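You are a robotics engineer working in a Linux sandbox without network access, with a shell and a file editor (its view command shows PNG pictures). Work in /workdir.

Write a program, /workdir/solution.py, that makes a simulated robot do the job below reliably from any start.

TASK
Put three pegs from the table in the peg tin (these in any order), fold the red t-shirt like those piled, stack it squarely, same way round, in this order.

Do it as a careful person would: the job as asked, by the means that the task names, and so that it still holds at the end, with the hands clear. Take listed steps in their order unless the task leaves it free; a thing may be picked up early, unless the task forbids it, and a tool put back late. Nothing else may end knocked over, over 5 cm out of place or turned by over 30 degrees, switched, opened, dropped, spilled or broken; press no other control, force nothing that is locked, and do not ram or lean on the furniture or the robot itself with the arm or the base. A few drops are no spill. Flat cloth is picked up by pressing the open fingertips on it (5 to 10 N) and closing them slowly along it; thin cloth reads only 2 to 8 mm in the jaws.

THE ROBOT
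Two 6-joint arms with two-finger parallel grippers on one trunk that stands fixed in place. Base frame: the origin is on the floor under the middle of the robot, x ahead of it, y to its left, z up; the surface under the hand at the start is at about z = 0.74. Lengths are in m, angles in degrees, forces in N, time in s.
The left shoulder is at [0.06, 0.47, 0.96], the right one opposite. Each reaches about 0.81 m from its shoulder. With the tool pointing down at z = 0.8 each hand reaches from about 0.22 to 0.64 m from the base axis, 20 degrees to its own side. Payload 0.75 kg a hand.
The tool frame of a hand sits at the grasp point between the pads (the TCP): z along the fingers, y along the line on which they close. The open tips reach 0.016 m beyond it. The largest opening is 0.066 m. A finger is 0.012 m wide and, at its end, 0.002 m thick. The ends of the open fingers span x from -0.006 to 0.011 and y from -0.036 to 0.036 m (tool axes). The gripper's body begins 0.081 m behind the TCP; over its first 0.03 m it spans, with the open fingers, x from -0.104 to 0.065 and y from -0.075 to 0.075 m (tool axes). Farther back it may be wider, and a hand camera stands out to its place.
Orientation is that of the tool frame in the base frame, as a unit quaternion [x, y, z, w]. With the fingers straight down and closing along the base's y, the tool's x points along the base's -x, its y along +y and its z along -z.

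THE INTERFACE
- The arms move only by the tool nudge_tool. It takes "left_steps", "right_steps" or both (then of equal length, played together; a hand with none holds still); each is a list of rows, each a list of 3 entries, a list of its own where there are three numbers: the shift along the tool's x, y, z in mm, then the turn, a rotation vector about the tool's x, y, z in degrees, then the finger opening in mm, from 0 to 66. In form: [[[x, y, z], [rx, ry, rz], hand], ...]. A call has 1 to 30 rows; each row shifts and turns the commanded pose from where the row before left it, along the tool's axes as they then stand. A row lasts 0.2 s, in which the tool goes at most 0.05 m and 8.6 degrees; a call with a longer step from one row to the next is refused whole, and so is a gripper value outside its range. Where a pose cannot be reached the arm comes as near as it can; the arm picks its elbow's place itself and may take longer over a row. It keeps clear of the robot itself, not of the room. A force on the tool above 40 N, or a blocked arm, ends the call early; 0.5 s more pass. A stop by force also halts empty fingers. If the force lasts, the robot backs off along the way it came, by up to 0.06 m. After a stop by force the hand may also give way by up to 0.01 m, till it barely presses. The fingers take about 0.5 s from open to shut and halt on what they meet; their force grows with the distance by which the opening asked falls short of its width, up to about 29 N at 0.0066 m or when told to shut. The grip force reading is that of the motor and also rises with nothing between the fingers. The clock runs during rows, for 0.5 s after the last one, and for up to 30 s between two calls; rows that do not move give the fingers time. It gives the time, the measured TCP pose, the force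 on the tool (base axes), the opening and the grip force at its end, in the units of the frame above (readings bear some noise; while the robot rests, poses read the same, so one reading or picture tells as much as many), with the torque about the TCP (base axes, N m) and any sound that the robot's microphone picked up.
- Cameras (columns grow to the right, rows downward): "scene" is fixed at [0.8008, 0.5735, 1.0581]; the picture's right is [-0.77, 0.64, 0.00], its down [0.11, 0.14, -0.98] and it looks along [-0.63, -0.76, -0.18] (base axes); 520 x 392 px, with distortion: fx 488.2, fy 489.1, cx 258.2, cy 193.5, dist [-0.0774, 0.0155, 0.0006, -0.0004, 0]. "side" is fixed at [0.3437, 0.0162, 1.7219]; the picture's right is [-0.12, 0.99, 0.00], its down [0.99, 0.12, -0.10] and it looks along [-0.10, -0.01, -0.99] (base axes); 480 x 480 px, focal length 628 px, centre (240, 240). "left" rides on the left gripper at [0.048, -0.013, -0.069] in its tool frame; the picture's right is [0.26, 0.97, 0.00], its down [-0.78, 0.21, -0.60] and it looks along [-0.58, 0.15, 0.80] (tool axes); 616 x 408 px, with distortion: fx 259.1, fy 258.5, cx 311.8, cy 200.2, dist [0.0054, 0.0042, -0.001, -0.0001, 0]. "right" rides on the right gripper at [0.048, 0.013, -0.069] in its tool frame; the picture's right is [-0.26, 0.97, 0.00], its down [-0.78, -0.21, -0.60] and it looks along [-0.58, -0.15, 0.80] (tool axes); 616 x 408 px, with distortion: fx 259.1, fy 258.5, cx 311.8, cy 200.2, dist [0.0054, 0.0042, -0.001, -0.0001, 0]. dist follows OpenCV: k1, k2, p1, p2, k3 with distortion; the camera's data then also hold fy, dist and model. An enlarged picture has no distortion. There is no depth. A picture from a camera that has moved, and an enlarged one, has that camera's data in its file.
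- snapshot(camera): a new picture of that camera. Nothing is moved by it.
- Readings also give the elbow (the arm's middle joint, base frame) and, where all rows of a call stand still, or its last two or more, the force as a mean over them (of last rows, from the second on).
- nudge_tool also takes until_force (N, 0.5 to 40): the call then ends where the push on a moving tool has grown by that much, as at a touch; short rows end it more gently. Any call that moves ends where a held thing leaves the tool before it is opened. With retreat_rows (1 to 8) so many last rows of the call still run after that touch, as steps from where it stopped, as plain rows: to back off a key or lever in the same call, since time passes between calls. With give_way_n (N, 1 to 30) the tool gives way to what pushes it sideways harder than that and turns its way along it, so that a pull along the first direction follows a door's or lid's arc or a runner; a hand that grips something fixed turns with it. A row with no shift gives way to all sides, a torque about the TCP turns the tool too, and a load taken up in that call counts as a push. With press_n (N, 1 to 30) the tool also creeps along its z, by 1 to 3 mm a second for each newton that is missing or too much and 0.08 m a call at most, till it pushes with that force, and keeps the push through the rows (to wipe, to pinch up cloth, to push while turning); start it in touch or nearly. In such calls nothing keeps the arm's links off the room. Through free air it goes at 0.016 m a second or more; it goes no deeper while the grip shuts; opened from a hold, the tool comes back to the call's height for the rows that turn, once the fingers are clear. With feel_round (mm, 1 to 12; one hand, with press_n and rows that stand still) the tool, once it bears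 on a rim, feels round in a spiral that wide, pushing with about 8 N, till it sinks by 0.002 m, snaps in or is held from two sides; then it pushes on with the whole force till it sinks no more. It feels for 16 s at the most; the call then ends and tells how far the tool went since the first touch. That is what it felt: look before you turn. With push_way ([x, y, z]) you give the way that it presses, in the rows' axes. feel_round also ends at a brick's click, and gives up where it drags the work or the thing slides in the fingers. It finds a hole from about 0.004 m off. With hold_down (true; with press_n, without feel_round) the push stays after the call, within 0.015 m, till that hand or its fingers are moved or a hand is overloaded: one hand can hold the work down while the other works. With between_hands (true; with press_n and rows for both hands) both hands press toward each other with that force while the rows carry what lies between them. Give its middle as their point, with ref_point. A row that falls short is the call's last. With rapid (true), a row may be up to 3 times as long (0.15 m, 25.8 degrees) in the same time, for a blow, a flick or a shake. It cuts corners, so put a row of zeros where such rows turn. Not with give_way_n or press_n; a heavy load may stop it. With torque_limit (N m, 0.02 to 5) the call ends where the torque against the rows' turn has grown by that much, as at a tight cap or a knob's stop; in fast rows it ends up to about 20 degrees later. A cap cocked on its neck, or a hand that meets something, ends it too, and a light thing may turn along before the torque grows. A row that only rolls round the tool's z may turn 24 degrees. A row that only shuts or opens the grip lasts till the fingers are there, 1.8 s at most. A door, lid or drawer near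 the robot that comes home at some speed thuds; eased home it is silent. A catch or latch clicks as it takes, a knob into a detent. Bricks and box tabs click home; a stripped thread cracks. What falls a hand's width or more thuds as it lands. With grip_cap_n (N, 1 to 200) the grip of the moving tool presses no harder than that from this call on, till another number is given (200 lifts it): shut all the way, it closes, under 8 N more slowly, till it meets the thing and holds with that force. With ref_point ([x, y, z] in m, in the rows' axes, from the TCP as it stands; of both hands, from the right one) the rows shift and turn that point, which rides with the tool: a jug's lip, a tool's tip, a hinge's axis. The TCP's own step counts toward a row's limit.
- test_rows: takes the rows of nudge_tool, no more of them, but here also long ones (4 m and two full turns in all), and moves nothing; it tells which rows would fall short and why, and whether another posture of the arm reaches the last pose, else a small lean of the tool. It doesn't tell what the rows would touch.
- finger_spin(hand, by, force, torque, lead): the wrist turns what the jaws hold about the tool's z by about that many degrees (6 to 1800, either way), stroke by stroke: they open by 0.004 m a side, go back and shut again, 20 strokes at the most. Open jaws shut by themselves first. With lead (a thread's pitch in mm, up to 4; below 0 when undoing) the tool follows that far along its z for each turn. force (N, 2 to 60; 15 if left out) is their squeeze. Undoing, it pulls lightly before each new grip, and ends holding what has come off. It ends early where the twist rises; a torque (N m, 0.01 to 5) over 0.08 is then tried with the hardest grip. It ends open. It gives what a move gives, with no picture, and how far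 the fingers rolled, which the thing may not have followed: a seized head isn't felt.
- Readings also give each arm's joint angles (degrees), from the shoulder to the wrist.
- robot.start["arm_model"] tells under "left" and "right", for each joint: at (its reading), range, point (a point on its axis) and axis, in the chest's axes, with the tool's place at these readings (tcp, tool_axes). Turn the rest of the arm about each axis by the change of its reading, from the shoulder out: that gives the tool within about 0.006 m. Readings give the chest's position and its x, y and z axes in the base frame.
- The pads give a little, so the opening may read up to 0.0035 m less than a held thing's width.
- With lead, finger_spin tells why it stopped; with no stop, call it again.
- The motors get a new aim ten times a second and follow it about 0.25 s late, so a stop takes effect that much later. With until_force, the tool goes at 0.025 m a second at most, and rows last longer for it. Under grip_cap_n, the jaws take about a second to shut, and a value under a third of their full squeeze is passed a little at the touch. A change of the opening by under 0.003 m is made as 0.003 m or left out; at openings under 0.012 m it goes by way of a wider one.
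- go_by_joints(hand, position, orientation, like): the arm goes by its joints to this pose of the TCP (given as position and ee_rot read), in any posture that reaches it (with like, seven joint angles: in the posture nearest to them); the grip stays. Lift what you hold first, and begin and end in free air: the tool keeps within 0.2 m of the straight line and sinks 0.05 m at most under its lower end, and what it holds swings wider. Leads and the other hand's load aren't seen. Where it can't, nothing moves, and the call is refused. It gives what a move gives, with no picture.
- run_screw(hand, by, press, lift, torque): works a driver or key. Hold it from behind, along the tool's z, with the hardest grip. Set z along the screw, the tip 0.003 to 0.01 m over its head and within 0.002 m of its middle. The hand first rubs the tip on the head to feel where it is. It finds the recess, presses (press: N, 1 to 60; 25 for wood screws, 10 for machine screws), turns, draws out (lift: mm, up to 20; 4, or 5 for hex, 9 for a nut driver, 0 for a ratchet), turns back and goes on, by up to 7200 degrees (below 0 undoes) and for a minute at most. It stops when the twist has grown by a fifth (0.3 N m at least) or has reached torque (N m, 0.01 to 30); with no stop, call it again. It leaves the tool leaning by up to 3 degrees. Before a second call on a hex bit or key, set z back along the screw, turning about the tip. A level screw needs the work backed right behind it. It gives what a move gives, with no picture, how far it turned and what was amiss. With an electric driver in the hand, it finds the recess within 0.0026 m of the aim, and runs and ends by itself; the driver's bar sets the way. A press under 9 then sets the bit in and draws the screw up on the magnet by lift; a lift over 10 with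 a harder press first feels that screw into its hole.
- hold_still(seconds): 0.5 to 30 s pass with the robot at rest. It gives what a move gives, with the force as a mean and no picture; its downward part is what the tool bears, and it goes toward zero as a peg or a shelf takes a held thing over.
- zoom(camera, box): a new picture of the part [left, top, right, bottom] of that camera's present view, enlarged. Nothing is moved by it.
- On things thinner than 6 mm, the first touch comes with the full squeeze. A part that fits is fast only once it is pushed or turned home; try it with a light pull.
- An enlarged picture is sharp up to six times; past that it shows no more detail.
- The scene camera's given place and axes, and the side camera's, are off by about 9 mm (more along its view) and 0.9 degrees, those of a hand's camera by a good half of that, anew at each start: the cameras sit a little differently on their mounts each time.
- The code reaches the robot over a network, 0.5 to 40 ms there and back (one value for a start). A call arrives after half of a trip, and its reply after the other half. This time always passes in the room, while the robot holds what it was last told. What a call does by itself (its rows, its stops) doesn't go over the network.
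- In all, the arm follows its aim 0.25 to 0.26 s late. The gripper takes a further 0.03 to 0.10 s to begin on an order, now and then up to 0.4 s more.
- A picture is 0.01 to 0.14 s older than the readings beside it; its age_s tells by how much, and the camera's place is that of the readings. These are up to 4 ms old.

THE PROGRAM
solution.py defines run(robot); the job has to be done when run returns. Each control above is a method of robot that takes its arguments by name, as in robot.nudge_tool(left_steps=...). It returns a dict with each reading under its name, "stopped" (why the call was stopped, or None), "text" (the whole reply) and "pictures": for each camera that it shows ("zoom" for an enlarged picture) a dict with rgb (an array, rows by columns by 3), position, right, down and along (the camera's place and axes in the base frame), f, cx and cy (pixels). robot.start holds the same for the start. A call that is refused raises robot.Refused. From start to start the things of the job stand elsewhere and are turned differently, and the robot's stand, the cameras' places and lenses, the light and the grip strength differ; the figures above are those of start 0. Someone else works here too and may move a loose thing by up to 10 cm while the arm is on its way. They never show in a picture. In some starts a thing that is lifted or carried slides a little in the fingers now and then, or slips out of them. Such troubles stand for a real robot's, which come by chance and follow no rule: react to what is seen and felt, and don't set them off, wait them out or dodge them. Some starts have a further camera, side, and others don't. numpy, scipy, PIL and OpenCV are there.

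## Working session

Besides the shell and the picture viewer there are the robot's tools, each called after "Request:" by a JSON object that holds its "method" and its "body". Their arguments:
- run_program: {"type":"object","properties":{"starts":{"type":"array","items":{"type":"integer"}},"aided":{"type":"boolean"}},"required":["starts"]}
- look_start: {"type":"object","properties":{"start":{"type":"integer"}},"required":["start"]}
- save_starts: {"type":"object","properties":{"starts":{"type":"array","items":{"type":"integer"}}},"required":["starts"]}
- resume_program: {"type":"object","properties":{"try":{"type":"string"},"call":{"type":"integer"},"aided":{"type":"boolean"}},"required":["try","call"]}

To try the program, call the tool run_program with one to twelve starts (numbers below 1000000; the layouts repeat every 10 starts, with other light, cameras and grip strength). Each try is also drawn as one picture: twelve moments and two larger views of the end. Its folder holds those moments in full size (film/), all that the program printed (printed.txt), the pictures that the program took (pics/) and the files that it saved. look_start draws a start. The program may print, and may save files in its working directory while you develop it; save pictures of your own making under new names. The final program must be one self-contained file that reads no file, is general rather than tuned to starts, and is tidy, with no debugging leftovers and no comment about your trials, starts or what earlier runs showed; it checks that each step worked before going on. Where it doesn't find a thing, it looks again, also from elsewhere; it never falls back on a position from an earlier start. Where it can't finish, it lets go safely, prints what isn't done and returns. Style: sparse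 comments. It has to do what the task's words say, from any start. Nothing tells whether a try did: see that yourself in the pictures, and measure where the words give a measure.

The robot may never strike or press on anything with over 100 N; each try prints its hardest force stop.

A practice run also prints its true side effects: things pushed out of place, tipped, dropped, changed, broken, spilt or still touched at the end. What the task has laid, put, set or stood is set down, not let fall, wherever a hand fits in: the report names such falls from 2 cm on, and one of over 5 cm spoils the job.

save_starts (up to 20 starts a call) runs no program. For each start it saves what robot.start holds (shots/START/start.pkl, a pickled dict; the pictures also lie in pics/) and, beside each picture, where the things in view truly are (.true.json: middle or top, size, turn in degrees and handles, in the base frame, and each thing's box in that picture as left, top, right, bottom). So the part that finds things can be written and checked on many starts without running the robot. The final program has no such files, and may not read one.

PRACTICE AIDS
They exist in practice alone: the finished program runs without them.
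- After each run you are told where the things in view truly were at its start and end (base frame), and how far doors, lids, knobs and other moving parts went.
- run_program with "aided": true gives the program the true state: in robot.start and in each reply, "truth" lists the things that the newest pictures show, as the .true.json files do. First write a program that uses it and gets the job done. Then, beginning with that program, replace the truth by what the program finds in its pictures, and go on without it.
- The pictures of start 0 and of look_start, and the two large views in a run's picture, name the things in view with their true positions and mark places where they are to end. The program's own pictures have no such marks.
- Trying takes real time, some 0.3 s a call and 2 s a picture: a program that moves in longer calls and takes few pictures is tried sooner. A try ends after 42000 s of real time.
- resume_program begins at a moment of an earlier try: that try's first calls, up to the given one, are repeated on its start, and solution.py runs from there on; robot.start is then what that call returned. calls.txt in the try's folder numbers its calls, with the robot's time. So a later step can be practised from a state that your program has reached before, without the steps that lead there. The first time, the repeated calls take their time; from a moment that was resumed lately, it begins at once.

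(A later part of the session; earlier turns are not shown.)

Request:
{"method": "run_program", "body": {"starts": [0], "aided": true}}

```text
start 0: the program ran to its end; ended at 13 s after 12 calls; force stops 0; side effects: tee is still touched; picture: runs/003_start0/film.png
truly, at the start (base frame, m): peg middle [0.299, -0.151, 0.748], turned 75.0 degrees; peg tin top [0.486, -0.113, 0.744], turned 148.0 degrees; peg middle [0.39, -0.256, 0.748], turned -13.0 degrees; peg middle [0.368, -0.158, 0.748], turned -94.0 degrees; red t-shirt middle [0.431, 0.148, 0.773], its own corners (two of the hem, then the upper outer ends) [[0.406, 0.057, 0.742], [0.33, 0.216, 0.745], [0.404, 0.212, 0.741], [0.44, 0.129, 0.741]], the middle of its top edge [0.426, 0.215, 0.742], 18% lying open; peg jaw middle [0.288, -0.153, 0.748], turned to -0.0 degrees (shut 0.0, open 17.0); peg jaw middle [0.379, -0.153, 0.748], turned to -0.0 degrees (shut 0.0, open 17.0); peg jaw middle [0.387, -0.245, 0.748], turned to -0.0 degrees (shut 0.0, open 17.0); peg tin middle [0.486, -0.113, 0.76], turned 148.0 degrees; folded yellow t-shirt middle [0.38, -0.444, 0.771], turned -89.0 degrees; folded blue t-shirt middle [0.38, -0.453, 0.75], turned -92.0 degrees
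truly, at the end (base frame, m): peg middle [0.299, -0.151, 0.748], turned 75.0 degrees; peg tin top [0.486, -0.113, 0.744], turned 148.0 degrees; peg middle [0.39, -0.256, 0.748], turned -13.0 degrees; peg middle [0.368, -0.158, 0.748], turned -94.0 degrees; red t-shirt middle [0.419, 0.133, 1.028], its own corners (two of the hem, then the upper outer ends) [[0.429, 0.07, 0.884], [0.323, 0.187, 0.92], [0.392, 0.182, 1.019], [0.461, 0.104, 0.928]], the middle of its top edge [0.416, 0.191, 0.997], 13% lying open; peg jaw middle [0.387, -0.245, 0.748], turned to -0.0 degrees (shut 0.0, open 17.0); folded yellow t-shirt middle [0.38, -0.444, 0.771], turned -89.0 degrees; peg jaw middle [0.288, -0.153, 0.748], turned to -0.0 degrees (shut 0.0, open 17.0); peg jaw middle [0.379, -0.153, 0.748], turned to -0.0 degrees (shut 0.0, open 17.0); folded blue t-shirt middle [0.38, -0.453, 0.75], turned -92.0 degrees; peg tin middle [0.486, -0.113, 0.76], turned 148.0 degrees
truly, parts that move: peg jaw turns from 0 (shut) to 17 (open) degrees: -0 at the start, -0 to -0 on the way, -0 at the end; peg jaw turns from 0 (shut) to 17 (open) degrees: -0 at the start, -0 to -0 on the way, -0 at the end; peg jaw turns from 0 (shut) to 17 (open) degrees: -0 at the start, -0 to -0 on the way, -0 at the end
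31.7, -6.1, 0.0, 108.9, 0.8, 77.4, 31.3]
 rows 4 real 94.1 t 10.1 stopped None
    left cmd [0.45 0.15 0.79] err mm [-0.9 -4.7  4.1] rot [-0.6  0.2  0.1] F [-2.3, 1.3, 1.7] w 0.0132 28.5 [39.6, 42.1, 0.0, 77.6, 0.7, 60.1, 39.4]
    right cmd [ 0.33 -0.3   1.  ] err mm [-0.5 -0.2 -1.5] rot [0.5 0.5 0.2] F [4.9, 2.0, 0.9] w 0.066 0.1 [31.7, -6.2, 0.0, 109.0, 0.8, 77.4, 31.4]
 rows 15 real 95.0 t 12.6 stopped None
    left cmd [0.42 0.12 1.25] err mm [  10.5   14.1 -151.2] rot [-0.1  0.7 -0.1] F [-5.1, 3.9, -3.3] w 0.013 29.0 [42.0, 42.2, 0.0, 16.5, 0.7, 121.8, 42.2]
    right cmd [ 0.33 -0.3   1.  ] err mm [-0.7 -0.2 -1.6] rot [0.5 0.5 0.2] F [3.0, 1.5, 0.8] w 0.066 0.0 [31.8, -6.2, 0.0, 109.0, 0.7, 77.4, 31.4]
[{'name': 'peg', 'centre': [0.299, -0.151, 0.748], 'size': [0.08, 0.009, 0.016], 'yaw': 75.0, 'tilt': 0, 'foot_top_z': [0.74, 0.756]}, {'name': 'peg tin', 'top': [0.486, -0.113, 0.744], 'size': [0.128, 0.098], 'yaw': 148.0}, {'name': 'peg', 'centre': [0.39, -0.256, 0.748], 'size': [0.08, 0.009, 0.016], 'yaw': -13.0, 'tilt': 0, 'foot_top_z': [0.74, 0.756]}, {'name': 'peg', 'centre': [0.368, -0.158, 0.748], 'size': [0.08, 0.009, 0.016], 'yaw': -94.0, 'tilt': 0, 'foot_top_z': [0.74, 0.756]}, {'name': 'red t-shirt', 'centre': [0.419, 0.134, 1.027], 'corners': [[0.498, 0.159, 1.05], [0.326, 0.191, 0.975], [0.326, 0.111, 0.952], [0.466, 0.074, 0.948]], 'top_z': 1.124, 'own_corners': [[0.429, 0.07, 0.884], [0.323, 0.187, 0.92], [0.392, 0.182, 1.019], [0.461, 0.104, 0.928]], 'lies_open': 0.13, 'neck': [0.416, 0.191, 0.997]}, {'name': 'peg jaw', 'centre': [0.387, -0.245, 0.748], 'moves': 'turns', 'axis': [0.0, 0.0, -1.0], 'pivot': [0.391, -0.251, 0.748], 'now': -0.0, 'shut_open': [0.0, 17.0]}, {'name': 'folded yellow t-shirt', 'centre': [0.38, -0.444, 0.771], 'size': [0.189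, 0.229, 0.021], 'yaw': -89.0, 'tilt': 0, 'foot_top_z': [0.761, 0.782]}, {'name': 'peg jaw', 'centre': [0.288, -0.153, 0.748], 'moves': 'turns', 'axis': [0.0, 0.0, -1.0], 'pivot': [0.294, -0.15, 0.748], 'now': -0.0, 'shut_open': [0.0, 17.0]}, {'name': 'peg jaw', 'centre': [0.379, -0.153, 0.748], 'moves': 'turns', 'axis': [0.0, 0.0, -1.0], 'pivot': [0.373, -0.158, 0.748], 'now': -0.0, 'shut_open': [0.0, 17.0]}, {'name': 'folded blue t-shirt', 'centre': [0.38, -0.453, 0.75], 'size': [0.189, 0.229, 0.021], 'yaw': -92.0, 'tilt': 0, 'foot_top_z': [0.738, 0.762]}, {'name': 'peg tin', 'centre': [0.486, -0.113, 0.76], 'size': [0.14, 0.11, 0.04], 'yaw': 148.0, 'tilt': 0, 'foot_top_z': [0.74, 0.78]}]
```

```bash
cd /workdir; ls -R runs/003_start0; cat runs/003_start0/calls.txt | cut -c1-200; grep -v "^\[{" runs/003_start0/printed.txt | cut -c1-330
```

```text
runs/003_start0:
calls.txt
film
film.png
pics
printed.txt
solution.py

runs/003_start0/film:
00_0s.png
01_0s.png
02_6s.png
03_6s.png
04_6s.png
05_13s.png
06_13s.png
07_13s.png
08_13s.png
09_13s.png
10_13s.png
11_13s.png

runs/003_start0/pics:
000_left.json
000_left.png
000_right.json
000_right.png
000_scene.json
000_scene.png
000_side.json
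000_side.png
004_right.json
004_right.png
005_zoom.json
005_zoom.png
006_zoom.json
006_zoom.png
007_zoom.json
007_zoom.png
014_scene.json
014_scene.png
1 2.0 s nudge_tool
2 3.1 s nudge_tool
3 4.2 s nudge_tool
4 4.2 s snapshot
5 4.3 s zoom
6 4.3 s zoom
7 4.3 s zoom
8 5.9 s nudge_tool
9 7.6 s nudge_tool
10 10.1 s nudge_tool
11 12.6 s nudge_tool
12 12.6 s snapshot
 rows 7 real 7.4 t 2.0 stopped None
    left cmd [0.33 0.15 1.05] err mm [-0.2 -0.3  2.6] rot [-0.2 -0.4  0.3] F [-2.1, 2.3, -1.4] w 0.066 0.0 [42.1, 24.1, 0.0, 61.2, 17.9, 112.3, 46.6]
    right cmd [ 0.33 -0.42  1.  ] err mm [0.1 4.7 1.8] rot [ 0.8 -0.8 -0.4] F [0.5, 0.2, 2.1] w 0.066 0.0 [8.3, 1.1, 0.0, 103.3, 4.4, 99.4, 8.3]
dict_keys(['stopped', 'text', 't', 'left_position', 'left_ee_rot', 'left_force', 'left_ft_torque', 'left_gripper_width', 'left_finger_force', 'left_joint angles', 'left_elbow', 'right_position', 'right_ee_rot', 'right_force', 'right_ft_torque', 'right_gripper_width', 'right_finger_force', 'right_joint angles', 'right_elbow', "le
t: 2.0
left_position: [0.3298, 0.1497, 1.0526]
left_ee_rot: [-0.002, 0.977, -0.002, -0.213]
left_force: [-2.1, 2.3, -1.4]
left_ft_torque: [0.04, -0.13, 0.1]
left_gripper_width: 0.066
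left_finger_force: 0.0
left_joint angles: [42.1, 24.1, 0.0, 61.2, 17.9, 112.3, 46.6]
left_elbow: [0.1909, 0.351, 1.209]
right_position: [0.3301, -0.4153, 1.0018]
right_ee_rot: [0.002, 0.978, 0.008, -0.21]
right_force: [0.5, 0.2, 2.1]
right_ft_torque: [0.0, -0.09, -0.1]
right_gripper_width: 0.066
right_finger_force: 0.0
right_joint angles: [8.3, 1.1, 0.0, 103.3, 4.4, 99.4, 8.3]
right_elbow: [0.1241, -0.461, 1.2588]
left joints allow a turn about the tool's z of: [220.0, -120.0]
right joints allow a turn about the tool's z of: [160.0, -180.0]
chest position: [-0.0001, -0.0, 0.9601]
chest axes: [[1.0, 0.0, 0.0], [0.0, 1.0, 0.0], [0.0, 0.0, 1.0]]
 rows 3 real 3.5 t 3.1 stopped None
    left cmd [0.33 0.15 1.05] err mm [-0.7 -0.2  2.7] rot [-0.2 -0.2  0.2] F [-3.2, 2.0, 0.4] w 0.066 0.1 [42.1, 24.1, 0.0, 61.2, 18.0, 112.4, 46.5]
    right cmd [ 0.33 -0.42  1.  ] err mm [-0.4  3.4  1.9] rot [ 0.7 -0.6 -0. ] F [-0.2, 0.8, 1.9] w 0.066 0.0 [8.3, 1.1, 0.0, 103.4, 4.1, 99.6, 7.9]
 rows 3 real 3.0 t 4.2 stopped None
    left cmd [0.33 0.15 1.05] err mm [-0.6 -0.2  2.6] rot [-0.2 -0.2  0.2] F [-2.2, 2.4, -1.0] w 0.066 0.0 [42.1, 24.1, 0.0, 61.2, 18.0, 112.4, 46.5]
    right cmd [ 0.33 -0.42  1.  ] err mm [-0.5  3.4  1.8] rot [ 0.7 -0.6 -0. ] F [0.3, 0.0, 1.8] w 0.066 0.0 [8.2, 1.1, 0.0, 103.4, 4.1, 99.6, 7.9]
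1.353480339050293 dict_keys(['stopped', 'text', 'taken', 'truth', 'pictures']) taken
1.0059378147125244 1.79 times; it has an f, cx and cy of its own {'position': array([ 0.3152, -0.4044,  1.0841]), 'right': array([ 0.2333,  0.9679, -0.0937]), 'down': array([ 0.953 , -0.2085,  0.2201]), 'along': array([ 0.1936, -0.1407, -0.971 ]), 'f': 463.5, 'cx': 284.4, 'cy': 321.3, 'age_s': 0.035, 'rgb': (411, 616, 3)}
 rows 5 real 5.4 t 5.9 stopped None
    left cmd [0.45 0.15 0.9 ] err mm [-3.5 -4.5  8.2] rot [-0.8  0.1 -0.1] F [0.5, -1.6, 2.3] w 0.066 0.1 [39.7, 32.7, 0.0, 71.3, 0.7, 75.6, 39.4]
    right cmd [ 0.33 -0.3   1.  ] err mm [-0.4  0.2 -1.1] rot [0.6 0.7 0.2] F [4.9, 2.6, 1.8] w 0.066 0.0 [31.7, -6.1, 0.0, 108.8, 0.9, 77.6, 31.2]
 rows 6 real 21.8 t 7.6 stopped None
    left cmd [0.45 0.15 0.79] err mm [ 0.5 -6.7  7.5] rot [-0.9 -0.2  0. ] F [0.4, -1.5, 2.3] w 0.066 0.1 [39.7, 42.0, 0.0, 77.1, 0.7, 60.2, 39.4]
    right cmd [ 0.33 -0.3   1.  ] err mm [-0.2 -0.1 -1.4] rot [0.5 0.5 0.2] F [4.0, 2.5, 1.3] w 0.066 0.0 [31.7, -6.1, 0.0, 108.9, 0.8, 77.4, 31.3]
 rows 4 real 94.1 t 10.1 stopped None
    left cmd [0.45 0.15 0.79] err mm [-0.9 -4.7  4.1] rot [-0.6  0.2  0.1] F [-2.3, 1.3, 1.7] w 0.0132 28.5 [39.6, 42.1, 0.0, 77.6, 0.7, 60.1, 39.4]
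    right cmd [ 0.33 -0.3   1.  ] err mm [-0.5 -0.2 -1.5] rot [0.5 0.5 0.2] F [4.9, 2.0, 0.9] w 0.066 0.1 [31.7, -6.2, 0.0, 109.0, 0.8, 77.4, 31.4]
 rows 15 real 95.0 t 12.6 stopped None
    left cmd [0.42 0.12 1.25] err mm [  10.5   14.1 -151.2] rot [-0.1  0.7 -0.1] F [-5.1, 3.9, -3.3] w 0.013 29.0 [42.0, 42.2, 0.0, 16.5, 0.7, 121.8, 42.2]
    right cmd [ 0.33 -0.3   1.  ] err mm [-0.7 -0.2 -1.6] rot [0.5 0.5 0.2] F [3.0, 1.5, 0.8] w 0.066 0.0 [31.8, -6.2, 0.0, 109.0, 0.7, 77.4, 31.4]
```

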